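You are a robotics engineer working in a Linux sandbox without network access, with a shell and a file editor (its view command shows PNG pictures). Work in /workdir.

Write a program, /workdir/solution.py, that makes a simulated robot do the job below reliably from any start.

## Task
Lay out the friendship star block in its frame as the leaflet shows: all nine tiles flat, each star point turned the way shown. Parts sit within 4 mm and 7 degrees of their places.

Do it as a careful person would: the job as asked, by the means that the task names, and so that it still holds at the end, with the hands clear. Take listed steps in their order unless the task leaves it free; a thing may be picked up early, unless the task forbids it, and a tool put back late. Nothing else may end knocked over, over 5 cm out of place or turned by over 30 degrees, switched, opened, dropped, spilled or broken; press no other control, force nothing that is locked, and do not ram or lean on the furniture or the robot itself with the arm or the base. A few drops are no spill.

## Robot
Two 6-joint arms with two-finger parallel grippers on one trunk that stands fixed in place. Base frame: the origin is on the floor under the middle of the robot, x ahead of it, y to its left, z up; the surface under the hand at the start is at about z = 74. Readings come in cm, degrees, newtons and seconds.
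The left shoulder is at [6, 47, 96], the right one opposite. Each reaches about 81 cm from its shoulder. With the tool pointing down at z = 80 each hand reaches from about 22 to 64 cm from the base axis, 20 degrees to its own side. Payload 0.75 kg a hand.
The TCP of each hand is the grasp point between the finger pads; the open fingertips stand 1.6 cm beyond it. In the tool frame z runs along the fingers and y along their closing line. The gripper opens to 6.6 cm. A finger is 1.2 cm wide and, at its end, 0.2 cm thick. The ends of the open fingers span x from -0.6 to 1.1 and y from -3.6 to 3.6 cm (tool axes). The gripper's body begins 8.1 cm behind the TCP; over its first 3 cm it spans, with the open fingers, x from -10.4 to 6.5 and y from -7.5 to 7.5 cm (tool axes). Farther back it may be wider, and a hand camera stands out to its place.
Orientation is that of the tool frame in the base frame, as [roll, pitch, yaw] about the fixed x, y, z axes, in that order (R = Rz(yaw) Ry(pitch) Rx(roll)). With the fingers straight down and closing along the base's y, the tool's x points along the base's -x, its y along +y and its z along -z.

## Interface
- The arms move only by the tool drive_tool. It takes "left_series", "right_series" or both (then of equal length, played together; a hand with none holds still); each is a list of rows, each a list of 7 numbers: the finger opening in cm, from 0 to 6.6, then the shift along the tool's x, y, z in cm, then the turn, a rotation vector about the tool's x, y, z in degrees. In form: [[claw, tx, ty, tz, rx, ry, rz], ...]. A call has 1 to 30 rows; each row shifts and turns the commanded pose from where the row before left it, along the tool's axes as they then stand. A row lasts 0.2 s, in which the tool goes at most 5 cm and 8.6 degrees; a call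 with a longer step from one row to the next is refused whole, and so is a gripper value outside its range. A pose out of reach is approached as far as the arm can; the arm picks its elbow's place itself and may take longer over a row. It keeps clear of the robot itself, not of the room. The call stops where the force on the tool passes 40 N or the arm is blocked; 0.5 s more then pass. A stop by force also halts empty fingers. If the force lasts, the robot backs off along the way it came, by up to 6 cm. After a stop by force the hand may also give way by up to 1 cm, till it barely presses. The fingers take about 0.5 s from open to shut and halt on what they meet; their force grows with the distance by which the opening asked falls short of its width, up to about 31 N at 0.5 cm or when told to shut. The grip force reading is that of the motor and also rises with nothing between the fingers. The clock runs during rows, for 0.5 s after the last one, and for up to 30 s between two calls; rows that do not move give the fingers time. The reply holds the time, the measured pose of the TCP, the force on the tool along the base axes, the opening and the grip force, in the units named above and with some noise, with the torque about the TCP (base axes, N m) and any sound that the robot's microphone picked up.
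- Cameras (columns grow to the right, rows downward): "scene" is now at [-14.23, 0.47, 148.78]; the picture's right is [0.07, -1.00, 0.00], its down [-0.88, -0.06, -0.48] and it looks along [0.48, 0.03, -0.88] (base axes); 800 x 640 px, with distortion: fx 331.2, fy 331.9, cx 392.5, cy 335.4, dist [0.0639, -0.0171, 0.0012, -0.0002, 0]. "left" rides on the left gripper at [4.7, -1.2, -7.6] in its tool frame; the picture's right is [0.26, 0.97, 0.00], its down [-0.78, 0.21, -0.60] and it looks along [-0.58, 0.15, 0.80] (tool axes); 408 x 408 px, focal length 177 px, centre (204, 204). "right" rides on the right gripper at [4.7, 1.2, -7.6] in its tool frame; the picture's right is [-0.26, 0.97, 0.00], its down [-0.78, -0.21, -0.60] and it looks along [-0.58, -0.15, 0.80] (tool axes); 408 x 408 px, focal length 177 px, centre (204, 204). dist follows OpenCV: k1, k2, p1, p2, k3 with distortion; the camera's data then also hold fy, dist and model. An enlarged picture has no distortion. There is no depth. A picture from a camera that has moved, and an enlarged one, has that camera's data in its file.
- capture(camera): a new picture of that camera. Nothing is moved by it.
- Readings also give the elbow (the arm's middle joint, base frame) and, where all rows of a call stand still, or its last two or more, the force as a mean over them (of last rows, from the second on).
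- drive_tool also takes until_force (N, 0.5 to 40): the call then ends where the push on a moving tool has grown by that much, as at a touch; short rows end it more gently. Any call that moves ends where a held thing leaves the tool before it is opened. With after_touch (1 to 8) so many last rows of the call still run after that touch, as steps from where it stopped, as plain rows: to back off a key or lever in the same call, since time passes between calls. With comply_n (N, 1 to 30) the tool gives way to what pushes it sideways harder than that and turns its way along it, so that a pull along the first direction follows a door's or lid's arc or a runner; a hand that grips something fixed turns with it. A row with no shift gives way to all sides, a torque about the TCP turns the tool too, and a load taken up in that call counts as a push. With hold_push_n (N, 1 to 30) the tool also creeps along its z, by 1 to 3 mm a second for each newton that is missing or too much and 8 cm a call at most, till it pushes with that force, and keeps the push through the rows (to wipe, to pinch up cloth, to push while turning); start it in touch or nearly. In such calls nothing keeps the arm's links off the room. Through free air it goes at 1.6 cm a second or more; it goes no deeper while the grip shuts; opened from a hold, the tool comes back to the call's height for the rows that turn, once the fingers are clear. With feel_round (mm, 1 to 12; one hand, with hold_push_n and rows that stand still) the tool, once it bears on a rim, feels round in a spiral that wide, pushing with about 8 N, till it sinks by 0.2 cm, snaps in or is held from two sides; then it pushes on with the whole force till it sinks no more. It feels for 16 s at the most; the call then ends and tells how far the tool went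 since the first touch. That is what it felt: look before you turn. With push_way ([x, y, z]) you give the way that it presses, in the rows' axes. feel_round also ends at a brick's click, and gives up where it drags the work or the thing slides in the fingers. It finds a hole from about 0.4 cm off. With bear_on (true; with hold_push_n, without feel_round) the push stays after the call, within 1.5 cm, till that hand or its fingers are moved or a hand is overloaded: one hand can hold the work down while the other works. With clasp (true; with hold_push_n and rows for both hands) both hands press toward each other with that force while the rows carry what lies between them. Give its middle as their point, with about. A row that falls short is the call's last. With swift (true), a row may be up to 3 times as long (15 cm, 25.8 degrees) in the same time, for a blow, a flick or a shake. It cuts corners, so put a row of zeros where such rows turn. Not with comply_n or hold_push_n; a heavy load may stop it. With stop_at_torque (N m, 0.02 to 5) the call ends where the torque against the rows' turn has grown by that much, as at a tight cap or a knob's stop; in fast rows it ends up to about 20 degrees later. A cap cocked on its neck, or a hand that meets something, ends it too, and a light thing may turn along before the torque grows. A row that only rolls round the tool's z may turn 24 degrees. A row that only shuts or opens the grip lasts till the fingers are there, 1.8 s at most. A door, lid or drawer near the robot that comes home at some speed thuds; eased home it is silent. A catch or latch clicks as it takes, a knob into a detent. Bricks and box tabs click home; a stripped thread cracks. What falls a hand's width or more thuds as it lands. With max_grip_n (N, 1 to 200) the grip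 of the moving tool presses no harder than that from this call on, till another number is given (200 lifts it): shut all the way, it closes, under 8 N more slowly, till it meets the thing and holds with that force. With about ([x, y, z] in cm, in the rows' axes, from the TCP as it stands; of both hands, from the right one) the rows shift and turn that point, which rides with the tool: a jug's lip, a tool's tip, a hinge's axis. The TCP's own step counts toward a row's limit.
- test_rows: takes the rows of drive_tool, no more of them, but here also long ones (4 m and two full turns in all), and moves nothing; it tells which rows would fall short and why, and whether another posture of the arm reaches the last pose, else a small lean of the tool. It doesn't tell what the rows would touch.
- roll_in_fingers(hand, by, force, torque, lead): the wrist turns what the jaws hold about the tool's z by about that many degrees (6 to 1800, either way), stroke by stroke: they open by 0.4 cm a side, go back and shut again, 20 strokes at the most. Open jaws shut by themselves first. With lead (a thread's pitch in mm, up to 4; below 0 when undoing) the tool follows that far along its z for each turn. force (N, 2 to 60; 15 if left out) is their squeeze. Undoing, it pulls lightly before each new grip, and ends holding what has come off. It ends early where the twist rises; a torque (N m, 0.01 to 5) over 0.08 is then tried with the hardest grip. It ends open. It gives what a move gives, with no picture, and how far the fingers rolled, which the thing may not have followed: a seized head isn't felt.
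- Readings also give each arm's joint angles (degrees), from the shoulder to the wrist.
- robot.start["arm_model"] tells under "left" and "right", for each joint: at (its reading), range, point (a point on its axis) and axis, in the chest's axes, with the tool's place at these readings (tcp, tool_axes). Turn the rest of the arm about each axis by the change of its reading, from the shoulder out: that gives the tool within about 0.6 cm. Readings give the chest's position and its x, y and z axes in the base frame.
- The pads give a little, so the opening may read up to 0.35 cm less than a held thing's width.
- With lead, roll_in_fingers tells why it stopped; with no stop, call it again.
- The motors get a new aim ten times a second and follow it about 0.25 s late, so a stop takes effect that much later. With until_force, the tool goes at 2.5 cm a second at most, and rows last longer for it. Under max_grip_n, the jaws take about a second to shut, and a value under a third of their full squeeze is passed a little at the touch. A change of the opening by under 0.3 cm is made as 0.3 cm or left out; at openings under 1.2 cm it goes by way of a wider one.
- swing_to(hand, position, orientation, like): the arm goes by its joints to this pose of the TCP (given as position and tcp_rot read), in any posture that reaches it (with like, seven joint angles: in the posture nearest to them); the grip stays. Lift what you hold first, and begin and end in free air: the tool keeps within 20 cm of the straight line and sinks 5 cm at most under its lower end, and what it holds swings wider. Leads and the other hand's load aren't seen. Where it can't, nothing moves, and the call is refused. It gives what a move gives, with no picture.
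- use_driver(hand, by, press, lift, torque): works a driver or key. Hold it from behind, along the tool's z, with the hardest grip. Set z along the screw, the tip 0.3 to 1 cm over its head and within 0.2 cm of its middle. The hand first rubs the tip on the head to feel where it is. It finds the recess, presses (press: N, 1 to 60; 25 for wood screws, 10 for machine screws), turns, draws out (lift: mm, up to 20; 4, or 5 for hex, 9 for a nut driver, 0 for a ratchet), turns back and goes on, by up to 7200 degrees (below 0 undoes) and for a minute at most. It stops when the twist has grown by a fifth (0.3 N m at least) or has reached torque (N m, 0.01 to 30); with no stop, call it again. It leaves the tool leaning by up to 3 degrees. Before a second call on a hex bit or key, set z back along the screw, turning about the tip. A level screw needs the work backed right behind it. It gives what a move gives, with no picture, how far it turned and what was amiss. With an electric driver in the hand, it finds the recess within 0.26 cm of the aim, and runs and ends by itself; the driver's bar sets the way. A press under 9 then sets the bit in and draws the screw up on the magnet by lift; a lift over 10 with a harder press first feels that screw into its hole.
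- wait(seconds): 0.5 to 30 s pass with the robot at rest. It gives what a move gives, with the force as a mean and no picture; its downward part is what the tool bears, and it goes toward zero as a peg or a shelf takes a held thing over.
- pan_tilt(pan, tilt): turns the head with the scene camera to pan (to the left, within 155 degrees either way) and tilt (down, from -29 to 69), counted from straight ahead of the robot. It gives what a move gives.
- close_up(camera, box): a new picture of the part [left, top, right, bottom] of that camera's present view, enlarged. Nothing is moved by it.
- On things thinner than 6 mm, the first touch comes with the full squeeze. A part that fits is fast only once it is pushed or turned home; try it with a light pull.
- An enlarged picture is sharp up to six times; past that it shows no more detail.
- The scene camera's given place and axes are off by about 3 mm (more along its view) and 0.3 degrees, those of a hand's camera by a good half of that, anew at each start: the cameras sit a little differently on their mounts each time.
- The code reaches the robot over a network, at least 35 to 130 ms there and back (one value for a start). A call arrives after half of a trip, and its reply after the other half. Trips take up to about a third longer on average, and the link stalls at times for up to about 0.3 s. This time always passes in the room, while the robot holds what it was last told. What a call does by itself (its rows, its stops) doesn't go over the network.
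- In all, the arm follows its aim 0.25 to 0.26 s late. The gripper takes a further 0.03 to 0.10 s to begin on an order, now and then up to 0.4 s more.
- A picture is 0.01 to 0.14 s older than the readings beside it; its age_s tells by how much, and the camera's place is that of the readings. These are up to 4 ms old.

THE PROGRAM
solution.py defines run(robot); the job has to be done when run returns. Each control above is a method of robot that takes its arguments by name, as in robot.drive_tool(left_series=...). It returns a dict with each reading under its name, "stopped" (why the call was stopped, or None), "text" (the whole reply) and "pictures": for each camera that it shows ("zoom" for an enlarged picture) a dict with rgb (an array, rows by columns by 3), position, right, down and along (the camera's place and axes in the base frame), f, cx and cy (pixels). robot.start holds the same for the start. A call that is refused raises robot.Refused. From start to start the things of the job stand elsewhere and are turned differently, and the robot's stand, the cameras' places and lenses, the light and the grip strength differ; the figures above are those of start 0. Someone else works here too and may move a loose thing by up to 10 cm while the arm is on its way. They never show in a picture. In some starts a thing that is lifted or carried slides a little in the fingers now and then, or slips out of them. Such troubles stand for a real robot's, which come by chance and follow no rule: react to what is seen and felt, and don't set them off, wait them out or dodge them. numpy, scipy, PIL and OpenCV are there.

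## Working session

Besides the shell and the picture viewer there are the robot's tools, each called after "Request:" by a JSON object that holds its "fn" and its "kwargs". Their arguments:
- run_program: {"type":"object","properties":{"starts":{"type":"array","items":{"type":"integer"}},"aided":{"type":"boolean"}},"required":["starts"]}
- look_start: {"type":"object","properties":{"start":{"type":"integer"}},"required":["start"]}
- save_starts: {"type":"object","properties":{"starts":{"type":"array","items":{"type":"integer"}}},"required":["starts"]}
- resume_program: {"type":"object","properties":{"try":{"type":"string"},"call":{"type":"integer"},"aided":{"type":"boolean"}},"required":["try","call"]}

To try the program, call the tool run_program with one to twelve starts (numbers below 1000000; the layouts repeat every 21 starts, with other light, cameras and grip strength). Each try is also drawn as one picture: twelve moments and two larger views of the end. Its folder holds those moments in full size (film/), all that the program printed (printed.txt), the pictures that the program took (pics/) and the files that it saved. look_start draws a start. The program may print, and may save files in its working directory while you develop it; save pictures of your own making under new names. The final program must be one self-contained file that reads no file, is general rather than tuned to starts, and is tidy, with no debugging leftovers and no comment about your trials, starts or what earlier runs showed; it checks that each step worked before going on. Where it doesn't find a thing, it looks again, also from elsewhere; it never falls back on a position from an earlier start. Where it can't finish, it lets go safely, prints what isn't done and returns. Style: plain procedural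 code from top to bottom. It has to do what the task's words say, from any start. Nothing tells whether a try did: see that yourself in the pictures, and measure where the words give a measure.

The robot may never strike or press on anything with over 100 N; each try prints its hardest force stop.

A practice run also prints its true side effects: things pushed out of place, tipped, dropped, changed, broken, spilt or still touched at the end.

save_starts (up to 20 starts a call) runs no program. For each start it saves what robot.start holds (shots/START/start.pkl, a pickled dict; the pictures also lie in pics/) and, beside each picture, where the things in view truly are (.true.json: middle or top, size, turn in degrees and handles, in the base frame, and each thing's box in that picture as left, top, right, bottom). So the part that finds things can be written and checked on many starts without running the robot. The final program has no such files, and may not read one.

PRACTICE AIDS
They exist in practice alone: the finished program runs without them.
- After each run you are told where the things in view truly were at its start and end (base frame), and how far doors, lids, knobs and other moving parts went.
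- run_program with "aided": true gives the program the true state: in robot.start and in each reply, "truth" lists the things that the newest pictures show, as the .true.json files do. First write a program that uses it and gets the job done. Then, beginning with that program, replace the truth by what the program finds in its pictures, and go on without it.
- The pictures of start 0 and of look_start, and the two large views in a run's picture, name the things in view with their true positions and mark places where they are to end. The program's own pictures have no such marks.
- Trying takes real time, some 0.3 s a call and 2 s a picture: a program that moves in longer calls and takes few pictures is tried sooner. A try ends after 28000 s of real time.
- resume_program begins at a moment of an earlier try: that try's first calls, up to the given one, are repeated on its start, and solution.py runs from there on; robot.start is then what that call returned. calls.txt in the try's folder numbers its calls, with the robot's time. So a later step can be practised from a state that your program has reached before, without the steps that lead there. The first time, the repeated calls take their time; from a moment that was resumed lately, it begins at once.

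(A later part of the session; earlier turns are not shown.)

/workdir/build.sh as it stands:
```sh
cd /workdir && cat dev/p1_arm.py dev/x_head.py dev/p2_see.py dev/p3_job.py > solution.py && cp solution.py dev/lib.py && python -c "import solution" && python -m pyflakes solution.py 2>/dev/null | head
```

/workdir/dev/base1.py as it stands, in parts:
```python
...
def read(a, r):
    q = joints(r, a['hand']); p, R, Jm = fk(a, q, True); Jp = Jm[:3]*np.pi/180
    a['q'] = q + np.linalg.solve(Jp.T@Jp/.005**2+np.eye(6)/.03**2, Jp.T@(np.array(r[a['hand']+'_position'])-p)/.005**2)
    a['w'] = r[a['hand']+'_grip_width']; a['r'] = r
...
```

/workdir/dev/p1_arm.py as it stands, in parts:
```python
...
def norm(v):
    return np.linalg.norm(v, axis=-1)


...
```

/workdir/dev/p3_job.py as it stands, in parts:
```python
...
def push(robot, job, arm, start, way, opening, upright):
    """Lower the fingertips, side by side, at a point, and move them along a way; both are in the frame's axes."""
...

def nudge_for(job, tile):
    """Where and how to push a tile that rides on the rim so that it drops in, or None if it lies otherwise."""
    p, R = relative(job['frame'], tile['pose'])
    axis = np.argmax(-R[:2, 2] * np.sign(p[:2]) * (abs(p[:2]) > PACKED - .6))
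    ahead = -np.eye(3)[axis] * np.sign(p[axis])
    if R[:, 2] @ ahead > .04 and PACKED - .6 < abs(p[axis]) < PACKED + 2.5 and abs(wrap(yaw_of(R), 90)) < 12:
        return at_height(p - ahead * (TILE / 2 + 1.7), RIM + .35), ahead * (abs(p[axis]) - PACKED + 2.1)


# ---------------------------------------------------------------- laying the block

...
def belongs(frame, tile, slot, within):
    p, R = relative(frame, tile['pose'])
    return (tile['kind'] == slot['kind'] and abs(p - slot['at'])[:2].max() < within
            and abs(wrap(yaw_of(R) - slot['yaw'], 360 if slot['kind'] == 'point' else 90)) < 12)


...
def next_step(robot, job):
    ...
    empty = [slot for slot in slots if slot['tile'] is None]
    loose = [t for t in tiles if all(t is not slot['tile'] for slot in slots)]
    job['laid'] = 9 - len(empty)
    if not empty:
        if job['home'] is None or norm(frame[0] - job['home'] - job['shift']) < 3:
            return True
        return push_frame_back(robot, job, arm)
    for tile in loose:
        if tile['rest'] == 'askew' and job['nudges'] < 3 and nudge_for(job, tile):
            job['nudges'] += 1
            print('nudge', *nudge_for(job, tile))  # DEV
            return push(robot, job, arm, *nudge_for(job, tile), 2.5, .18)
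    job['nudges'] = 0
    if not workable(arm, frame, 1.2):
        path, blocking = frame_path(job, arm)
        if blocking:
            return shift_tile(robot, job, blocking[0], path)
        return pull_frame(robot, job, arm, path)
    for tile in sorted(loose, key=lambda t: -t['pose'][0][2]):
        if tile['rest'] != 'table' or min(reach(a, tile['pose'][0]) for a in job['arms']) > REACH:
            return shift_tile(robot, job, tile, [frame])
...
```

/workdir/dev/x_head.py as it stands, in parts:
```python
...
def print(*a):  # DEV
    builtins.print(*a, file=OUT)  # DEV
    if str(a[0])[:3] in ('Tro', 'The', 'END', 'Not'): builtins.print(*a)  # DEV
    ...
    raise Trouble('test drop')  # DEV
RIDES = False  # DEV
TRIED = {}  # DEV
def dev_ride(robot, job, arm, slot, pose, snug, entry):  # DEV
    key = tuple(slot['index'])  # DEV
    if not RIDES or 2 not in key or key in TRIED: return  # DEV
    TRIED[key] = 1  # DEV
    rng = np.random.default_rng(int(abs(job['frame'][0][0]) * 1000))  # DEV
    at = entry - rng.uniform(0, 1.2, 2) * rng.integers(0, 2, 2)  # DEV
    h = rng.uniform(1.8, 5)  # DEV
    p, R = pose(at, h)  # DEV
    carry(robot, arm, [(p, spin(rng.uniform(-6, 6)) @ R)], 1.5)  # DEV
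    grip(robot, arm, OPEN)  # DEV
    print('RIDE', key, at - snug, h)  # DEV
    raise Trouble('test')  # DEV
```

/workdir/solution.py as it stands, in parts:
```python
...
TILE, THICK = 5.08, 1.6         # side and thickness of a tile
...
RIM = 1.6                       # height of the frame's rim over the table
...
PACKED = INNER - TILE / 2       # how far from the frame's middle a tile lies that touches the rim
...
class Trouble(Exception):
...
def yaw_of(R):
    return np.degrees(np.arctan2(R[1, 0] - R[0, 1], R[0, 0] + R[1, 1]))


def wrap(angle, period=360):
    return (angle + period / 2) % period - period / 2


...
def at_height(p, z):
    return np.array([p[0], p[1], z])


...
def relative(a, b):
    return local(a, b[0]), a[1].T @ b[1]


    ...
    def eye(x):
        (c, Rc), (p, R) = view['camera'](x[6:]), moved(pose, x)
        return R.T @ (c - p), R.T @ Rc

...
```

```bash
cd /workdir && for s in 18 2 3 5 8 9; do echo "== $s"; awk '/^RIDE/{f=1} f' runs/019_start$s/log.txt | grep -E "^(RIDE|nudge|settled|shift|lay|   pushed)" | sed 's/np.int64//g' | cut -c1-110 | head -32; done; grep survey runs/019_start2/log.txt | tail -1
```

```text
== 18
RIDE ((0), (2)) [-1.51 -0.75] 2.8896338449232957
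lay [1 0] point [ 46.16 -36.46  75.6 ] entry [-1.34 -0.6 ] False
shift left centre [38.95  2.39 75.6 ] to [35.   1.  75.6] cost 0.1 True
lay [1 1] centre [35.    1.35 75.6 ] entry [-2.2  -1.14] True
shift left point [43.85 17.36 75.6 ] to [34.   2.  75.6] cost 0.1 True
lay [1 2] point [33.63  2.12 75.6 ] entry [-0.85 -0.68] True
RIDE ((1), (2)) [-1.11 -0.68] 3.643052075314613
shift left corner [52.68 13.83 75.6 ] to [35.   1.  75.6] cost 0.0 True
lay [2 0] corner [34.73  0.96 75.6 ] entry [-0.77 -0.6 ] False
shift right corner [ 40.36 -20.61  76.4 ] to [ 28.  -19.   75.6] cost 0.2 True
lay [2 0] corner [ 27.97 -19.    75.6 ] entry [-0.77 -0.6 ] False
RIDE ((2), (0)) [-1.6 -0.6] 3.0793212860786427
settled corner askew [ 39.37 -21.79  76.75] [ 1.    9.84 -0.  ] -5.6 score 0.97
nudge [-10.41  -4.63   1.95] [3.03 0.   0.  ]
   pushed [-0.48 -0.03 -0.03]
shift left point [45.82 30.18 75.6 ] to [32.   3.  75.6] cost 0.0 True
lay [2 1] point [31.6   2.82 75.6 ] entry [-1.84 -1.49] True
RIDE ((2), (1)) [-2.63 -1.49] 3.8003430306578796
settled point askew [ 38.81 -15.75  77.  ] [ 3.59 12.99  0.  ] -0.7 score 0.82
nudge [-11.51   1.24   1.95] [4.13 0.   0.  ]
   pushed [-0.63  0.05 -0.14]
shift left corner [56.85 24.67 75.6 ] to [34.   2.  75.6] cost 0.0 True
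lay [2 2] corner [33.58  1.91 75.6 ] entry [-0.83 -2.11] True
RIDE ((2), (2)) [-1.65 -2.11] 3.590042182064304
settled corner askew [39.78 -9.95 77.25] [ 0.09 -1.74 -0.  ] -2.9 score 1.00
shift right corner [39.78 -9.95 77.25] to [29.  -7.  75.6] cost 0.2 True
lay [2 2] corner [28.85 -6.91 75.6 ] entry [-0.83 -2.11] True
   pushed [ 1.01 -1.7   0.19]
   pushed [-1.54  1.21  0.27]
== 2
RIDE ((0), (2)) [-1.51 -0.77] 2.9791338792955635
shift right corner [46.62 -9.19 76.4 ] to [32.   3.  75.6] cost 0.3 True
lay [0 2] corner [32.01  2.79 75.6 ] entry [-0.6  -0.79] True
lay [1 0] point [ 47.9  -28.94  75.6 ] entry [-1.28 -0.6 ] False
shift left centre [49.74 12.62 75.6 ] to [32.   3.  75.6] cost 0.2 True
lay [1 1] centre [31.85  3.2  75.6 ] entry [-1.24 -1.17] True
shift left point [34.64 18.62 75.6 ] to [28.   5.  75.6] cost 0.2 True
lay [1 2] point [27.78  5.09 75.6 ] entry [-0.95 -0.7 ] True
RIDE ((1), (2)) [-0.95 -0.7 ] 2.947113193308982
shift left corner [43.75 32.6  75.6 ] to [30.   4.  75.6] cost 0.2 True
lay [2 0] corner [29.68  3.97 75.6 ] entry [-0.86 -0.6 ] False
RIDE ((2), (0)) [-1.51 -1.33] 1.924278030057385
settled corner askew [ 37.6  -19.24  76.8 ] [-0.89  9.89 -0.  ] 8.0 score 0.91
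nudge [-10.41  -4.09   1.95] [3.03 0.   0.  ]
   pushed [-0.43  0.07 -0.17]
shift left point [55.83 21.76 75.6 ] to [32.   3.  75.6] cost 0.1 True
lay [2 1] point [31.88  2.89 75.6 ] entry [-1.69 -1.79] True
RIDE ((2), (1)) [-2.51 -2.71] 4.757910421555181
settled point askew [ 36.15 -12.59  76.85] [-1.38 13.58 -0.  ] 5.5 score 0.89
nudge [-11.29   2.64   1.95] [3.91 0.   0.  ]
   pushed [-0.49  0.13 -0.04]
== 3
RIDE ((0), (2)) [-0.6  -1.48] 2.93622863744631
settled corner askew [46.05 -6.57 76.9 ] [ 7.75 -1.04  0.  ] -1.3 score 0.87
nudge [ 4.44 10.22  1.95] [-0.   -2.84 -0.  ]
   pushed [-0.17  0.41  0.18]
lay [1 0] point [ 43.49 -30.99  75.6 ] entry [-1.12 -0.6 ] False
shift left centre [29.14 25.17 75.6 ] to [28.   5.  75.6] cost 0.2 True
lay [1 1] centre [27.79  4.46 75.6 ] entry [-1.22 -1.1 ] True
shift left point [39.86 21.57 75.6 ] to [28.   5.  75.6] cost 0.2 True
lay [1 2] point [27.73  4.57 75.6 ] entry [-0.84 -0.74] True
RIDE ((1), (2)) [-2.02 -1.81] 3.7677723912145074
settled point askew [39.78 -6.23 76.9 ] [ 9.03 -1.33 -0.  ] 4.4 score 0.88
nudge [-1.98 10.57  1.95] [-0.   -3.19 -0.  ]
   pushed [-0.12  0.47  0.15]
shift right point [39.75 -7.65 76.4 ] to [28.   5.  75.6] cost 0.2 True
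lay [1 2] point [27.69  4.79 75.6 ] entry [-0.84 -0.89] True
shift left corner [49.55 14.4  75.6 ] to [28.   5.  75.6] cost 0.1 True
lay [2 0] corner [27.75  4.54 75.6 ] entry [-0.78 -0.6 ] False
RIDE ((2), (0)) [-1.04 -1.08] 3.414691239672714
settled corner askew [ 36.13 -16.85  76.85] [-1.18  8.49 -0.  ] 1.5 score 0.93
nudge [-10.07  -4.12   1.95] [2.69 0.   0.  ]
   pushed [-0.5   0.17 -0.06]
shift left point [56.11 22.98 75.6 ] to [28.   5.  75.6] cost 0.1 True
lay [2 1] point [27.8   4.53 75.6 ] entry [-0.89 -1.78] True
RIDE ((2), (1)) [-1.77 -2.94] 3.203703095370012
settled point askew [35.44 -9.76 76.8 ] [ 0.26 10.16  0.  ] 6.0 score 0.93
nudge [-10.61   2.95   1.95] [3.23 0.   0.  ]
   pushed [-0.49  0.15 -0.08]
shift right point [36.81 -9.83 76.4 ] to [27.   4.  75.6] cost 0.2 True
lay [2 1] point [26.92  4.07 75.6 ] entry [-0.73 -1.78] True
shift left corner [60.42 32.34 75.6 ] to [28.   5.  75.6] cost 0.0 True
lay [2 2] corner [27.71  4.32 75.6 ] entry [-0.75 -0.86] True
RIDE ((2), (2)) [-1.77 -0.86] 4.417374914990995
== 5
RIDE ((0), (2)) [-1.05 -1.04] 3.633715606887166
settled corner askew [45.74  7.24 76.75] [-10.29   0.82   0.  ] -8.1 score 0.84
nudge [ 4.14 -9.89  1.95] [0.   2.51 0.  ]
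   pushed [-0.28 -0.61  0.09]
lay [1 0] point [49.91 41.95 75.6 ] entry [-1.19 -0.6 ] False
lay [1 1] centre [43.86 31.97 75.6 ] entry [-1.71 -1.04] True
shift right point [ 54.78 -17.37  75.6 ] to [31.  -3.  75.6] cost 0.2 True
lay [1 2] point [30.6  -2.97 75.6 ] entry [-0.85 -0.79] True
RIDE ((1), (2)) [-0.85 -1.67] 2.7776547068643156
settled point askew [40.9   7.32 76.8 ] [-11.41   0.81  -0.  ] -4.2 score 0.85
nudge [ -0.58 -10.51   1.95] [0.   3.13 0.  ]
   pushed [-0.25 -0.46  0.2 ]
shift right corner [ 58.32 -28.51  75.6 ] to [32.  -3.  75.6] cost 0.2 True
lay [2 0] corner [31.63 -2.9  75.6 ] entry [-0.77 -0.6 ] False
RIDE ((2), (0)) [-0.87 -0.6 ] 2.0795192942085223
settled corner askew [37.23 18.69 76.8 ] [ 0.46  8.83 -0.  ] -2.9 score 0.91
nudge [-9.88  4.53  1.95] [2.5 0.  0. ]
   pushed [-0.57 -0.16  0.03]
shift right point [ 44.16 -25.71  75.6 ] to [30.  -4.  75.6] cost 0.1 True
lay [2 1] point [29.75 -3.75 75.6 ] entry [-1.39 -1.34] True
RIDE ((2), (1)) [-1.51 -1.61] 2.355580807382673
settled point askew [36.15 12.77 76.8 ] [ 0.93 10.47  0.  ] -9.2 score 0.94
nudge [-10.16  -1.51   1.95] [2.78 0.   0.  ]
   pushed [-0.62 -0.19 -0.05]
shift right corner [ 61.08 -39.26  75.6 ] to [32.  -3.  75.6] cost 0.1 True
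lay [2 2] corner [31.62 -2.82 75.6 ] entry [-0.81 -2.13] True
RIDE ((2), (2)) [-1.11 -2.92] 4.381187694984148
settled corner askew [35.39  6.42 77.2 ] [ 0.09 -1.01 -0.  ] -12.2 score 0.95
shift left corner [35.39  6.42 77.2 ] to [32.  -3.  75.6] cost 0.2 True
lay [2 2] corner [31.6  -2.73 75.6 ] entry [-0.81 -2.13] True
   pushed [1.23 1.69 0.24]
   pushed [-1.4  -1.3   0.37]
== 8
RIDE ((0), (2)) [-0.6  -0.91] 2.2859706913621443
settled corner askew [44.92 -8.81 76.8 ] [ 9.35 -3.02 -0.  ] -4.8 score 0.93
nudge [4.57 9.81 1.95] [-0.   -2.43 -0.  ]
   pushed [-0.17  0.35  0.14]
lay [1 0] point [ 27.35 -30.35  75.6 ] entry [-1.01 -0.6 ] False
shift left point [27.34  9.16 75.6 ] to [27.  22.  75.6] cost 0.1 True
shift left centre [42.35 11.98 75.6 ] to [27.   5.  75.6] cost 0.2 True
lay [1 1] centre [26.96  4.88 75.6 ] entry [-1.24 -1.34] True
shift left point [27.25 21.64 75.6 ] to [27.   5.  75.6] cost 0.2 True
lay [1 2] point [27.15  4.91 75.6 ] entry [-0.87 -0.68] True
RIDE ((1), (2)) [-0.87 -0.68] 4.197833004319185
shift left corner [56.17 31.23 75.6 ] to [28.   5.  75.6] cost 0.0 True
lay [2 0] corner [28.11  5.04 75.6 ] entry [-0.75 -0.6 ] False
RIDE ((2), (0)) [-1.87 -1.78] 4.325446007774566
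settled corner askew [ 33.05 -15.94  76.75] [ 1.15 10.17  0.  ] -7.1 score 0.90
nudge [-10.71  -3.45   1.95] [3.33 0.   0.  ]
   pushed [-0.51  0.14 -0.05]
shift right corner [ 34.41 -16.05  76.4 ] to [ 30.  -30.   75.6] cost 0.3 True
lay [2 0] corner [ 30.18 -30.06  75.6 ] entry [-0.74 -0.6 ] False
shift left point [49.55 22.45 75.6 ] to [28.   5.  75.6] cost 0.2 True
lay [2 1] point [28.2   4.87 75.6 ] entry [-1.52 -1.42] True
RIDE ((2), (1)) [-1.52 -1.42] 2.3270072990676214
settled point askew [ 33.92 -11.53  76.8 ] [1.48 9.48 0.  ] -5.0 score 0.99
nudge [-10.51   1.09   1.95] [3.13 0.   0.  ]
   pushed [-0.49  0.26 -0.06]
shift left corner [61.02 40.68 75.6 ] to [28.   5.  75.6] cost 0.2 True
lay [2 2] corner [28.26  5.11 75.6 ] entry [-0.82 -1.8 ] True
RIDE ((2), (2)) [-0.82 -1.93] 1.954845892736909
settled corner askew [34.94 -6.13 77.25] [-0.38 -1.61  0.  ] -11.2 score 1.00
shift right corner [34.94 -6.13 77.25] to [28.   5.  75.6] cost 2.9 True
lay [2 2] corner [27.66  4.76 75.6 ] entry [-0.82 -1.8 ] True
   pushed [ 0.68 -1.06  0.3 ]
== 9
RIDE ((0), (2)) [-0.6  -1.33] 4.150108730274656
settled corner askew [44.95 -5.94 76.8 ] [10.56  0.12  0.  ] 10.2 score 0.87
nudge [ 4.8  10.11  1.95] [-0.   -2.73 -0.  ]
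   pushed [-0.19  0.34  0.35]
lay [1 0] point [ 33.31 -31.43  75.6 ] entry [-1.09 -0.6 ] False
shift left centre [50.89 12.65 75.6 ] to [28.   5.  75.6] cost 0.1 True
lay [1 1] centre [27.92  5.14 75.6 ] entry [-1.12 -1.14] True
shift left point [36.97 18.84 75.6 ] to [28.   5.  75.6] cost 0.1 True
lay [1 2] point [28.05  4.77 75.6 ] entry [-0.8  -0.73] True
RIDE ((1), (2)) [-0.8  -1.62] 3.610448924678752
settled point askew [39.37 -5.98 77.25] [ 9.15 -8.95  0.  ] 9.8 score 0.85
nudge [-0.97 10.36  1.95] [-0.   -2.98 -0.  ]
   pushed [-0.24  0.45  0.25]
lay [2 0] corner [ 51.23 -43.1   75.6 ] entry [-0.75 -0.6 ] False
RIDE ((2), (0)) [-0.96 -1.06] 2.536870433644607
settled corner askew [ 35.46 -17.02  76.8 ] [0.28 9.4  0.  ] 1.7 score 0.97
nudge [-9.84 -4.32  1.95] [2.46 0.   0.  ]
   pushed [-0.46  0.05 -0.03]
shift left point [61.21 33.07 75.6 ] to [28.   5.  75.6] cost 0.2 True
lay [2 1] point [27.84  4.94 75.6 ] entry [-1.27 -1.49] True
RIDE ((2), (1)) [-1.27 -2.65] 4.494310457341859
settled point askew [34.79 -9.83 76.85] [ 0.11  9.3  -0.  ] 8.7 score 0.97
nudge [-10.04   2.73   1.95] [2.66 0.   0.  ]
   pushed [-0.53  0.18 -0.13]
shift right point [35.6  -9.86 76.4 ] to [28.   5.  75.6] cost 0.2 True
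lay [2 1] point [27.71  4.78 75.6 ] entry [-0.7  -1.49] True
shift left corner [53.72 24.71 75.6 ] to [28.   5.  75.6] cost 0.1 True
lay [2 2] corner [28.14  4.85 75.6 ] entry [-0.7  -0.77] True
RIDE ((2), (2)) [-0.7  -0.77] 3.7938093606938574
   pushed [ 1.01 -1.36  0.28]
survey [-0.38  0.33] [ 43.36 -14.65] 4.5 9 co f 5.10 -5.18 y-0.4 t1.1 | po f 5.10 -0.04 y-0.3 t1.1 | co f 5.05 5.15 y1.0 t1.1 | po f -0.02 -5.16 y-0.5 t1.4 s0.93 1.00 | ce f -0.02 -0.03 y-0.2 t0.9 s0.92 1.00 | po f -0.10 5.18 y1.3 t0.4 | co f -5.15 -4.05 y0.1 t0.2 | po f -5.17 2.43 y0.7 t0.3
```

```bash
cd /workdir && python - <<'EOF'
s=open('dev/p3_job.py').read()
a=s.index('def nudge_for('); b=s.index('# ---------------------------------------------------------------- laying the block')
s=s[:a]+'''def nudge_for(job, tile, slot):
    """Where and how to push a tile that lies beside its slot or rides on the rim, or None if it lies otherwise."""
    p, R = relative(job['frame'], tile['pose'])
    if tile['rest'] == 'floor' and belongs(job['frame'], tile, slot, 4):
        way = slot['at'] - p
        axis = abs(way[:2]).argmax()
        ahead = np.eye(3)[axis] * np.sign(way[axis])
        return at_height(p - ahead * (TILE / 2 + 1.7), RIM + .2), ahead * (abs(way[axis]) + 1.4)
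    axis = np.argmax(-R[:2, 2] * np.sign(p[:2]) * (abs(p[:2]) > PACKED - .6))
    ahead = -np.eye(3)[axis] * np.sign(p[axis])
    if R[:, 2] @ ahead > .04 and PACKED - .6 < abs(p[axis]) < PACKED + 2.5 and abs(wrap(yaw_of(R), 90)) < 12:
        return at_height(p - ahead * (TILE / 2 + 1.7), RIM + .35), ahead * (abs(p[axis]) - PACKED + 2.1)


'''+s[b:]
s=s.replace('''        if tile['rest'] == 'askew' and job['nudges'] < 3 and nudge_for(job, tile):
            job['nudges'] += 1
            print('nudge', *nudge_for(job, tile))  # DEV
            return push(robot, job, arm, *nudge_for(job, tile), 2.5, .18)
''','''        nudge = nudge_for(job, tile, empty[0])
        if nudge and job['nudges'] < 3:
            job['nudges'] += 1
            print('nudge', *nudge)  # DEV
            return push(robot, job, arm, *nudge, 2.5, .18)
''')
open('dev/p3_job.py','w').write(s)
s=open('dev/x_head.py').read()
s=s.replace("if not RIDES or 2 not in key or key in TRIED: return","if not RIDES or key == (2, 2) or key in TRIED: return")
s=s.replace("    h = rng.uniform(1.8, 5)  # DEV\n","    h = rng.uniform(1.8, 5)  # DEV\n    if RIDES == 2:  # DEV\n        at = snug - np.array([.4 if key[0] < 2 else .1, .4 if key[1] < 2 else .1]); at[1 if key[1] < 2 and (key[0] == 2 or rng.random() < .6) else 0] -= rng.uniform(1.5, 3); h = 1.9  # DEV\n")
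open('dev/x_head.py','w').write(s)
EOF
sh build.sh && sed -i 's/^RIDES = False/RIDES = 2; TROUBLES = 18/' solution.py && grep -n "^RIDES" solution.py
```

```text
294:RIDES = 2; TROUBLES = 18  # DEV
```

Request:
{"fn": "run_program", "kwargs": {"starts": [2,11,16,0], "aided": true}}

```text
start 2: the program ran to its end; ended at 674 s after 446 calls; force stops 0; side effects: none; picture: runs/020_start2/film.png
truly, at the start (base frame, cm): block frame middle [46.9, -9.8, 74.8], turned 95.0 degrees; corner tile middle [53.9, 31.2, 74.8], turned 13.0 degrees; star point tile middle [64.1, -11.1, 74.8], turned 154.0 degrees; corner tile middle [60.7, -30.6, 74.8], turned -145.0 degrees; star point tile middle [64.0, 16.4, 74.8], turned 47.0 degrees; centre tile middle [54.8, 7.7, 74.8], turned -82.0 degrees; star point tile middle [48.1, -29.1, 74.8], turned 93.0 degrees; corner tile middle [44.8, -41.6, 74.8], turned 26.0 degrees; star point tile middle [34.9, 18.3, 74.8], turned 14.0 degrees; corner tile middle [44.0, 32.3, 74.8], turned -70.0 degrees
truly, at the end (base frame, cm): block frame middle [40.9, -14.2, 74.8], turned 98.0 degrees; corner tile middle [35.2, -10.0, 75.6], turned -82.0 degrees; star point tile middle [46.1, -13.4, 75.6], turned -81.0 degrees; corner tile middle [46.8, -18.5, 75.6], turned -172.0 degrees; star point tile middle [36.0, -15.1, 75.6], turned 98.0 degrees; centre tile middle [41.1, -14.3, 75.6], turned -171.0 degrees; star point tile middle [41.8, -19.4, 75.6], turned -172.0 degrees; corner tile middle [45.3, -8.3, 75.6], turned 8.0 degrees; star point tile middle [40.3, -9.1, 75.6], turned 9.0 degrees; corner tile middle [36.8, -20.1, 75.6], turned -172.0 degrees
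Trouble: the hand does not come down where it should
Trouble: test
Trouble: test
Trouble: test
Trouble: test
Trouble: test
Trouble: test
Trouble: the point is not where it was seen
Trouble: the fingers missed the point
Trouble: test
Trouble: test
The block is laid: all nine tiles lie flat in the frame as the leaflet shows.
END laid 9

start 11: the program ran to its end; ended at 793 s after 496 calls; force stops 0; side effects: none; picture: runs/020_start11/film.png
truly, at the start (base frame, cm): block frame middle [54.9, 2.2, 74.8], turned -93.0 degrees; corner tile middle [54.4, 34.4, 74.8], turned 89.0 degrees; star point tile middle [56.1, -31.5, 74.8], turned -55.0 degrees; corner tile middle [46.7, -29.7, 74.8], turned 121.0 degrees; star point tile middle [50.0, 23.6, 74.8], turned 104.0 degrees; centre tile middle [31.5, 1.9, 74.8], turned -175.0 degrees; star point tile middle [44.0, -18.0, 74.8], turned 2.0 degrees; corner tile middle [52.6, -18.6, 74.8], turned 17.0 degrees; star point tile middle [35.1, 10.6, 74.8], turned 103.0 degrees; corner tile middle [59.8, 19.4, 74.8], turned 113.0 degrees
truly, at the end (base frame, cm): block frame middle [54.3, 1.6, 74.8], turned -93.0 degrees; corner tile middle [59.1, -3.6, 75.6], turned 87.0 degrees; star point tile middle [49.2, 2.0, 75.6], turned 88.0 degrees; corner tile middle [48.9, -3.1, 75.6], turned 177.0 degrees; star point tile middle [54.5, 6.8, 75.6], turned -2.0 degrees; centre tile middle [54.3, 1.7, 75.6], turned -93.0 degrees; star point tile middle [54.0, -3.4, 75.6], turned 177.0 degrees; corner tile middle [49.4, 7.1, 75.6], turned 88.0 degrees; star point tile middle [59.4, 1.5, 75.6], turned -93.0 degrees; corner tile middle [59.6, 6.6, 75.6], turned 177.0 degrees
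Trouble: the fingers missed the corner
Trouble: test
Trouble: test
Trouble: test
Trouble: test
Trouble: test
Trouble: test
Trouble: test
Trouble: test
The block is laid: all nine tiles lie flat in the frame as the leaflet shows.
END laid 9

start 16: the program ran to its end; ended at 777 s after 472 calls; force stops 0; side effects: none; picture: runs/020_start16/film.png
truly, at the start (base frame, cm): block frame middle [50.7, -4.5, 74.8], turned -13.0 degrees; corner tile middle [59.7, 25.8, 74.8], turned 168.0 degrees; star point tile middle [36.7, -27.7, 74.8], turned -157.0 degrees; corner tile middle [52.9, -26.8, 74.8], turned -90.0 degrees; star point tile middle [40.9, 14.6, 74.8], turned -159.0 degrees; centre tile middle [49.9, 20.1, 74.8], turned -43.0 degrees; star point tile middle [62.4, -24.9, 74.8], turned 87.0 degrees; corner tile middle [45.6, -36.8, 74.8], turned -40.0 degrees; star point tile middle [51.1, 33.7, 74.8], turned -78.0 degrees; corner tile middle [71.1, 24.6, 74.8], turned -71.0 degrees
truly, at the end (base frame, cm): block frame middle [49.8, -3.6, 74.8], turned -10.0 degrees; corner tile middle [43.9, -7.9, 75.6], turned -10.0 degrees; star point tile middle [48.9, -8.8, 75.6], turned 170.0 degrees; corner tile middle [53.9, -9.6, 75.6], turned -100.0 degrees; star point tile middle [50.5, 1.3, 75.6], turned -9.0 degrees; centre tile middle [49.8, -3.7, 75.6], turned 170.0 degrees; star point tile middle [54.8, -4.6, 75.6], turned -100.0 degrees; corner tile middle [55.6, 0.4, 75.6], turned -99.0 degrees; star point tile middle [44.7, -2.9, 75.6], turned 80.0 degrees; corner tile middle [45.4, 2.1, 75.6], turned 170.0 degrees
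Trouble: test
Trouble: test
Trouble: test
Trouble: test
Trouble: test
Trouble: test
Trouble: test
Trouble: test
The block is laid: all nine tiles lie flat in the frame as the leaflet shows.
END laid 9

start 0: the program ran to its end; ended at 819 s after 528 calls; force stops 0; side effects: none; picture: runs/020_start0/film.png
truly, at the start (base frame, cm): block frame middle [56.2, -2.5, 74.8], turned -88.0 degrees; corner tile middle [58.8, 20.0, 74.8], turned 31.0 degrees; star point tile middle [32.1, -33.2, 74.8], turned -131.0 degrees; corner tile middle [54.4, -22.3, 74.8], turned 53.0 degrees; star point tile middle [33.3, 0.5, 74.8], turned -167.0 degrees; centre tile middle [67.3, 28.6, 74.8], turned -65.0 degrees; star point tile middle [46.4, -31.8, 74.8], turned 19.0 degrees; corner tile middle [38.0, -14.7, 74.8], turned -99.0 degrees; star point tile middle [47.0, 24.7, 74.8], turned -121.0 degrees; corner tile middle [35.2, 32.2, 74.8], turned 87.0 degrees
truly, at the end (base frame, cm): block frame middle [55.6, -1.7, 74.8], turned -87.0 degrees; corner tile middle [50.6, -7.2, 75.6], turned -87.0 degrees; star point tile middle [55.2, 3.3, 75.6], turned 3.0 degrees; corner tile middle [60.7, -6.7, 75.6], turned 3.0 degrees; star point tile middle [60.6, -1.6, 75.6], turned -87.0 degrees; centre tile middle [55.5, -1.9, 75.6], turned -177.0 degrees; star point tile middle [55.7, -6.9, 75.6], turned -177.0 degrees; corner tile middle [60.3, 3.5, 75.6], turned -177.0 degrees; star point tile middle [50.4, -2.1, 75.6], turned 93.0 degrees; corner tile middle [50.1, 3.0, 75.6], turned 3.0 degrees
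Trouble: the hand does not come down where it should
Trouble: the centre is not where it was seen
Trouble: test
Trouble: test
Trouble: test
Trouble: test
Trouble: test
Trouble: test
Trouble: test
Trouble: test
The block is laid: all nine tiles lie flat in the frame as the leaflet shows.
END laid 9
```

```bash
cd /workdir && for s in 2 0 11; do echo "== $s"; grep -n -B9 -A1 -E "^Trouble: the" runs/020_start$s/log.txt | cut -c1-165; done; grep -h -A3 "^nudge" runs/020_*/log.txt | grep -c nudge; grep -h -E "^(nudge|shift|RIDE|lay)" runs/020_start16/log.txt | sed 's/np.int64//g' | cut -c1-70
```

```text
== 2
14-      sank [0.09 0.16 0.47]
15-   lower 2 [-0.01 -0.1   0.49] trim -0.24
16-      sank [ 0.01 -0.1   0.48]
17-      sank [ 0.02 -0.1   0.47]
18-      sank [ 0.04 -0.09  0.46]
19-   lower 3 [0.02 0.01 0.48] trim -0.42
20-      sank [0.04 0.02 0.46]
21-      sank [0.05 0.02 0.45]
22-      sank [0.05 0.03 0.44]
23:Trouble: the hand does not come down where it should
24-survey [-0.18  0.12] [ 40.78 -14.3 ] 8.4 9 
--
152-stray [36.51 -8.99 78.38] [('point', '0.91', array([36.96, -9.19, 77.19])), ('point', '0.88', array([37.28, -9.1 , 77.23]))]
153-stray [ 40.6  -13.96  76.4 ] [('point', '0.91', array([38.02, -9.37, 75.88])), ('point', '0.87', array([38.23, -9.32, 75.61]))]
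154-stray [ 45.78 -13.27  76.4 ] [('point', '0.84', array([39.8 , -9.75, 73.24])), ('point', '0.84', array([38.93, -9.49, 74.72]))]
155-settled point askew [36.89 -9.18 77.55] [-10.15 -23.26  -0.  ] 15.6 score 0.91
156-shift right point [36.89 -9.18 77.55] to [32.   3.  75.6] cost 0.3 True
157-   see point False [0.44 1.   0.67 0.33 0.89] [ 0.19  0.25 -0.11] -5.6 bias [-0.23  0.16  0.16  0.86  0.53  0.56]
158-   see point False [0.44 0.89 0.5  0.5  0.67] [ 0.19  0.3  -0.13] -4.4 bias [-0.21  0.15  0.15  0.85  0.54  0.61]
159-   see point False [0.45 0.33 0.61 0.39 0.67] [ 0.25  0.1  -0.15] -1.4 bias [-0.19  0.14  0.12  0.88  0.54  0.69]
160-   see point False [0.39 0.5  0.44 0.44 0.33] [1.46 0.53 0.09] -1.9 bias [-0.08  0.18  0.27  0.99  0.57  0.66]
161:Trouble: the point is not where it was seen
162-survey [-0.32  0.34] [ 40.64 -14.06] 8.4 9 co f 5.16 -5.01 y0.3 t0.6 | po f 5.12 0.10 y0.4 t0.9 | co f 5.03 5.22 y0.4 t0.9 | po f -0.07 -4.99 y1.0 t0.9 | ce a 0.
--
167-settled point askew [36.76 -9.15 77.5 ] [-10.78 -20.87  -0.  ] 15.4 score 0.90
168-shift right point [36.76 -9.15 77.5 ] to [32.   3.  75.6] cost 0.3 True
169-   see point False [0.39 0.94 0.72 0.44 0.83] [ 0.3   0.26 -0.16] -4.7 bias [-0.15  0.12  0.13  0.83  0.54  0.57]
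170-   see point False [0.44 0.94 0.56 0.44 0.94] [ 0.35  0.31 -0.1 ] -4.6 bias [-0.13  0.13  0.14  0.83  0.55  0.57]
171-   see point False [1.   0.61 0.17 0.28 0.39] [ 0.46  0.21 -0.07] -2.5 bias [-0.11  0.14  0.14  0.88  0.55  0.6 ]
172-   see point False [0.5  0.89 0.5  0.28 0.72] [ 0.32  0.29 -0.08] -3.9 bias [-0.11  0.13  0.13  0.83  0.56  0.55]
173-   lower 0 [0.19 0.2  0.32] trim 0.01
174-      sank [0.19 0.17 0.06]
175-   grip 0.0 [0.25 0.11 0.02]
176:Trouble: the fingers missed the point
177-survey [-0.32  0.34] [ 40.64 -14.06] 8.4 9 co f 5.20 -5.02 y0.0 t0.5 | po f 5.21 0.10 y0.4 t0.5 | co f 5.11 5.22 y0.9 t0.7 | po f 0.01 -5.20 y0.5 t1.0 | ce f 0.0
== 0
30-   route [58.35 19.77] [] [56. 21.]
31-survey [0.67 0.73] [ 44.64 -15.91] 1.1 9 
32-shift left centre [66.53 28.41 75.6 ] to [60.  31.  75.6] cost 1.4 True
33-   see centre False [0.85 0.56 0.17 0.2  0.39] [ 1.3  -1.39  0.  ] 0.1 bias [-0.11 -0.05  0.16 -0.08  2.99 -0.87]
34-   see centre False [0.5  0.67 0.39 0.73 0.67] [1.2  0.22 0.  ] -0.0 bias [ 0.09 -0.01  0.18  0.53  2.48 -0.81]
35-   see centre True [0.33 0.78 1.   0.72 0.11] [3.61 0.33 0.  ] 0.4 bias [ 0.1   0.09  0.45  2.15  4.52 -1.28]
36-   see centre True [0.56 0.89 0.39 1.   0.94] [ 1.36 -0.39 -0.  ] 0.1 bias [ 0.11  0.08  0.46  2.1   5.   -1.38]
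37-   lower 0 [-1.41  0.63  9.59] trim -0.23
38-   lower 1 [-1.84  0.81  9.1 ] trim -0.41
39:Trouble: the hand does not come down where it should
40-survey [1.27 0.7 ] [ 45.23 -15.94] 1.1 9 
41-shift left centre [73.84 28.59 75.6 ] to [61.  34.  75.6] cost 3.2 True
42-   see centre False [0.39 0.72 0.56 0.33 0.5 ] [-1.6 -1.6 -0. ] -0.0 bias [-0.13 -0.    0.22  1.61  5.06 -1.51]
43-   see centre False [0.11 0.94 0.61 0.   0.56] [-2.1   0.47 -0.  ] 0.2 bias [ 0.11  0.11  0.22  1.88  4.25 -1.22]
44-   see centre False [0.5  1.   0.83 0.39 0.  ] [-2.24  0.32 -0.  ] 0.1 bias [ 0.08  0.09  0.19  1.75  4.1  -1.29]
45-   see centre False [0.22 0.83 0.11 0.   0.83] [-1.79  0.38 -0.  ] 0.2 bias [ 0.1  -0.05  0.14  1.73  4.13 -1.28]
46:Trouble: the centre is not where it was seen
47-survey [1.27 0.7 ] [ 45.23 -15.94] 1.1 9 
== 11
25-   see frame True [1.   0.94 0.   0.   0.9  1.   0.77 0.  ] [0.11 0.12 0.  ] 0.1 bias [ 0.24  0.02 -0.01 -0.67 -0.45 -1.78]
26-   lower 0 [-0.24 -0.   -0.06] trim 0.14
27-   grip 2.82 [-0.25 -0.05 -0.09]
28-survey [0.12 0.32] [45.16 16.53] -3.7 9 
29-lay [0 0] corner [61.08 42.29 75.6 ] entry [-0.6 -0.6] False
30-   see corner True [0.89 0.94 1.   0.94 0.11] [ 0.2  -0.07 -0.  ] 0.1 bias [ 0.23  0.   -0.01 -0.78 -0.35 -1.76]
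31-   lower 0 [-0.06 -0.07  0.11] trim 0.01
32-      sank [-0.1  -0.06 -0.06]
33-   grip 0.0 [-0.42 -0.03 -0.39]
34:Trouble: the fingers missed the corner
35-survey [0.23 0.28] [45.27 16.49] -3.7 9 
25
shift right corner [ 52.92 -26.98  75.6 ] to [ 55.  -33.   75.6] cost 
shift right point [ 62.42 -25.01  75.6 ] to [ 57.  -24.   75.6] cost 0
shift left corner [71.13 24.51 75.6 ] to [61.  37.  75.6] cost 2.6 Tru
lay [0 0] corner [ 54.95 -32.89  75.6 ] entry [-0.6 -0.6] False
RIDE ((0), (0)) [-0.4  -2.97] 1.9
nudge [4.75 1.82 1.8 ] [-0.   -4.06 -0.  ]
lay [0 1] point [ 56.93 -24.06  75.6 ] entry [-0.6  -0.78] True
RIDE ((0), (1)) [-0.4  -3.34] 1.9
nudge [4.75 7.24 1.8 ] [-0.  -4.4 -0. ]
lay [0 2] corner [ 45.24 -36.69  75.6 ] entry [-0.6  -0.68] True
RIDE ((0), (2)) [-2.05 -0.1 ] 1.9
nudge [-0.92  5.07  1.8 ] [3.16 0.   0.  ]
lay [1 0] point [ 36.46 -27.62  75.6 ] entry [-1.22 -0.6 ] False
RIDE ((1), (0)) [-0.4  -2.27] 1.9
nudge [-0.46  1.32  1.8 ] [-0.   -3.56 -0.  ]
shift left centre [49.68 20.14 75.6 ] to [28.   5.  75.6] cost 0.1 Tru
lay [1 1] centre [27.54  4.65 75.6 ] entry [-1.19 -0.82] True
RIDE ((1), (1)) [-3.17 -0.4 ] 1.9
nudge [-7.19  0.23  1.8 ] [4.35 0.   0.  ]
shift left point [40.76 14.65 75.6 ] to [28.   5.  75.6] cost 0.1 True
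lay [1 2] point [27.6   4.71 75.6 ] entry [-0.99 -1.25] True
RIDE ((1), (2)) [-2.42 -0.1 ] 1.9
shift right point [41.06 -7.26 77.1 ] to [27.   2.  75.6] cost 0.1 Tru
lay [1 2] point [26.98  2.05 75.6 ] entry [-0.99 -1.23] True
shift left corner [59.65 25.79 75.6 ] to [28.   5.  75.6] cost 0.0 Tru
lay [2 0] corner [27.64  4.35 75.6 ] entry [-1.22 -0.6 ] False
RIDE ((2), (0)) [-0.1  -2.27] 1.9
shift right corner [ 36.25 -14.84  77.15] to [ 31.  -29.   75.6] cost 
lay [2 0] corner [ 31.07 -29.04  75.6 ] entry [-1.2 -0.6] False
shift left point [51.15 33.68 75.6 ] to [28.   5.  75.6] cost 0.1 True
lay [2 1] point [27.69  4.37 75.6 ] entry [-0.82 -1.19] True
RIDE ((2), (1)) [-0.1  -3.23] 1.9
nudge [-5.26  7.36  1.8 ] [-0.   -4.52 -0.  ]
shift left corner [61.04 36.27 75.6 ] to [28.   5.  75.6] cost 0.2 Tru
lay [2 2] corner [27.67  4.32 75.6 ] entry [-0.81 -0.88] True
```

```bash
cd /workdir && python - <<'EOF'
import re,glob,numpy as np
R=[]
for f in sorted(glob.glob('runs/01[3-9]_*/log.txt')+glob.glob('runs/02*/log.txt')):
    last={}
    for n,l in enumerate(open(f)):
        m=re.match(r'   see (\w+) (True|False) \[([^\]]*)\] \[([^\]]*)\] (\S+) bias \[([^\]]*)\]',l)
        if m and m[2]=='True':
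            R.append((np.linalg.norm(np.array(m[4].split(),float)[:2]),m[1],f[5:-8],n,np.array(m[3].split(),float)))
print(len(R)); R.sort(key=lambda r:-r[0])
for r in R[:14]: print('%.2f'%r[0],*r[1:])
T=[r for r in R if r[1]!='frame']
m=np.array([r[4][:4].mean() for r in T]); print(len(T),np.percentile(m,[.2,.5,1,2,5,10,50]))
for r in sorted(T,key=lambda r:r[4][:4].mean())[:14]: print('%.2f'%r[0],*r[1:])
EOF
sed -n 1,13p runs/020_start2/log.txt | cut -c1-150; sed -n 47,62p runs/020_start0/log.txt | cut -c1-150
```

```text
1649
3.63 centre 020_start0 34 [0.33 0.78 1.   0.72 0.11]
3.01 frame 015_start10 13 [0.88 0.   0.   1.   0.   0.   1.   1.  ]
1.92 point 017_start13 12 [1.   1.   1.   0.78]
1.58 frame 015_start10 12 [0.66 0.   0.   1.   0.6  0.   0.   0.98]
1.41 centre 020_start0 35 [0.56 0.89 0.39 1.   0.94]
1.35 point 016_start15 153 [0.94 1.   1.   1.  ]
1.24 centre 020_start0 49 [0.61 0.89 0.67 0.67 0.17]
1.11 point 017_start13 11 [1. 1. 1. 1.]
1.11 frame 018_start13 422 [0.   0.06 0.93 0.97 0.   0.   0.   0.  ]
0.98 frame 013_start2 163 [0.02 0.12 1.   0.97 0.   0.   0.   0.  ]
0.96 point 013_start1 252 [1. 1. 1. 1.]
0.91 corner 013_start6 69 [0.17 0.72 1.   1.  ]
0.91 frame 019_start3 265 [0. 0. 1. 1. 0. 0. 0. 0.]
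0.90 centre 020_start0 125 [1.   0.61 1.   0.94]
990 [0.667445 0.68     0.6925   0.71     0.75     0.81625  0.9575  ]
0.33 corner 018_start17 55 [0.83 0.78 0.72 0.33 0.89]
0.12 point 018_start17 11 [0.94 0.83 0.17 0.72]
0.44 centre 013_start4 20 [0.89 0.78 0.   1.   1.  ]
0.42 corner 018_start11 31 [0.06 0.89 0.72 1.   1.  ]
0.37 corner 013_start15 134 [0.39 1.   0.61 0.72]
0.11 corner 015_start10 31 [1.   1.   0.   0.72 0.94]
0.54 corner 018_start12 19 [1.   0.89 0.   0.83 1.  ]
0.50 corner 015_start10 64 [0.94 0.72 0.5  0.56 0.39]
0.50 point 015_start13 32 [0.17 0.56 1.   1.   1.  ]
0.32 corner 019_start8 32 [1.   0.22 0.83 0.72 0.94]
0.55 corner 015_start12 19 [1.   0.94 0.   0.83 1.  ]
0.61 corner 015_start1 57 [0.78 0.61 0.83 0.56]
0.55 corner 019_start8 12 [0.67 1.   0.11 1.   0.94]
3.63 centre 020_start0 34 [0.33 0.78 1.   0.72 0.11]
calibrated left [ 4.45 -1.3  -7.66] [1. 1. 1. 1.] [-0.16 -0.02  0.13  0.03] 6.61
calibrated right [ 4.66  1.15 -7.52] [0.94 1.   1.   1.  ] [ 0.13  0.   -0.08 -0.03] 6.61
star {1: np.float64(0.9737818840833521), -1: np.float64(0.8576581501630375)}
survey [0. 0.] [47.01 -9.97] 5.5 9 
pull [47.01 -9.97 74.  ] [ 42. -14.  74.] [ 0.25 -9.19  0.92]
   see frame True [0.84 0.   0.   0.98 0.66 0.   0.   1.  ] [-0.37  0.24  0.  ] 0.1 bias [-0.14  0.21  0.08  0.44  0.06  0.9 ]
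   lower 0 [0.04 0.1  0.5 ] trim 0.12
      sank [0.05 0.1  0.49]
      sank [0.06 0.11 0.48]
      sank [0.08 0.11 0.47]
   lower 1 [0.06 0.15 0.49] trim -0.06
      sank [0.07 0.15 0.48]
      sank [0.08 0.15 0.47]
survey [1.27 0.7 ] [ 45.23 -15.94] 1.1 9 
shift left centre [73.83 28.59 75.6 ] to [61.  34.  75.6] cost 3.2 True
   see centre False [0.   0.83 0.11 0.5  1.  ] [-1.4  0.7 -0. ] 0.3 bias [ 0.18 -0.3  -0.02  1.51  4.16 -1.42]
   see centre True [0.61 0.89 0.67 0.67 0.17] [-1.08  0.6  -0.  ] 0.0 bias [ 0.17 -0.34 -0.11  1.61  3.91 -0.99]
   lower 0 [-0.21 -0.09  0.06] trim 0.04
   grip 5.15 [-0.   -0.14  0.09]
   route [71.84 28.89] [] [61. 34.]
survey [0.73 1.  ] [ 44.7  -15.64] 1.1 9 
lay [0 0] corner [ 58.34 -33.15  75.6 ] entry [-0.6 -0.6] False
   see corner True [0.94 1.   1.   0.94] [ 0.02 -0.06 -0.  ] 0.4 bias [-0.17 -0.21  0.1   1.47  1.73  2.93]
   lower 0 [-0.18  0.03  0.06] trim 0.04
   grip 4.97 [-0.15 -0.09  0.06]
   route [ 58.35 -33.11] [] [ 44.76 -18.89]
   held [1.   0.33 0.72 0.33 1.  ] [-0.03 -0.01 -0.63] [-0.11 -0.01 -0.03] [ 0.02 -0.18 -0.04] 4.97
   see frame True [0.97 1.   0.   1.   0.   1.   1.   1.  ] [-0.23  0.21  0.  ] 0.3 bias [-0.53 -0.19  0.1   3.3   1.24  2.18]
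RIDE (np.int64(0), np.int64(0)) [-3.16 -0.4 ] 1.9
```

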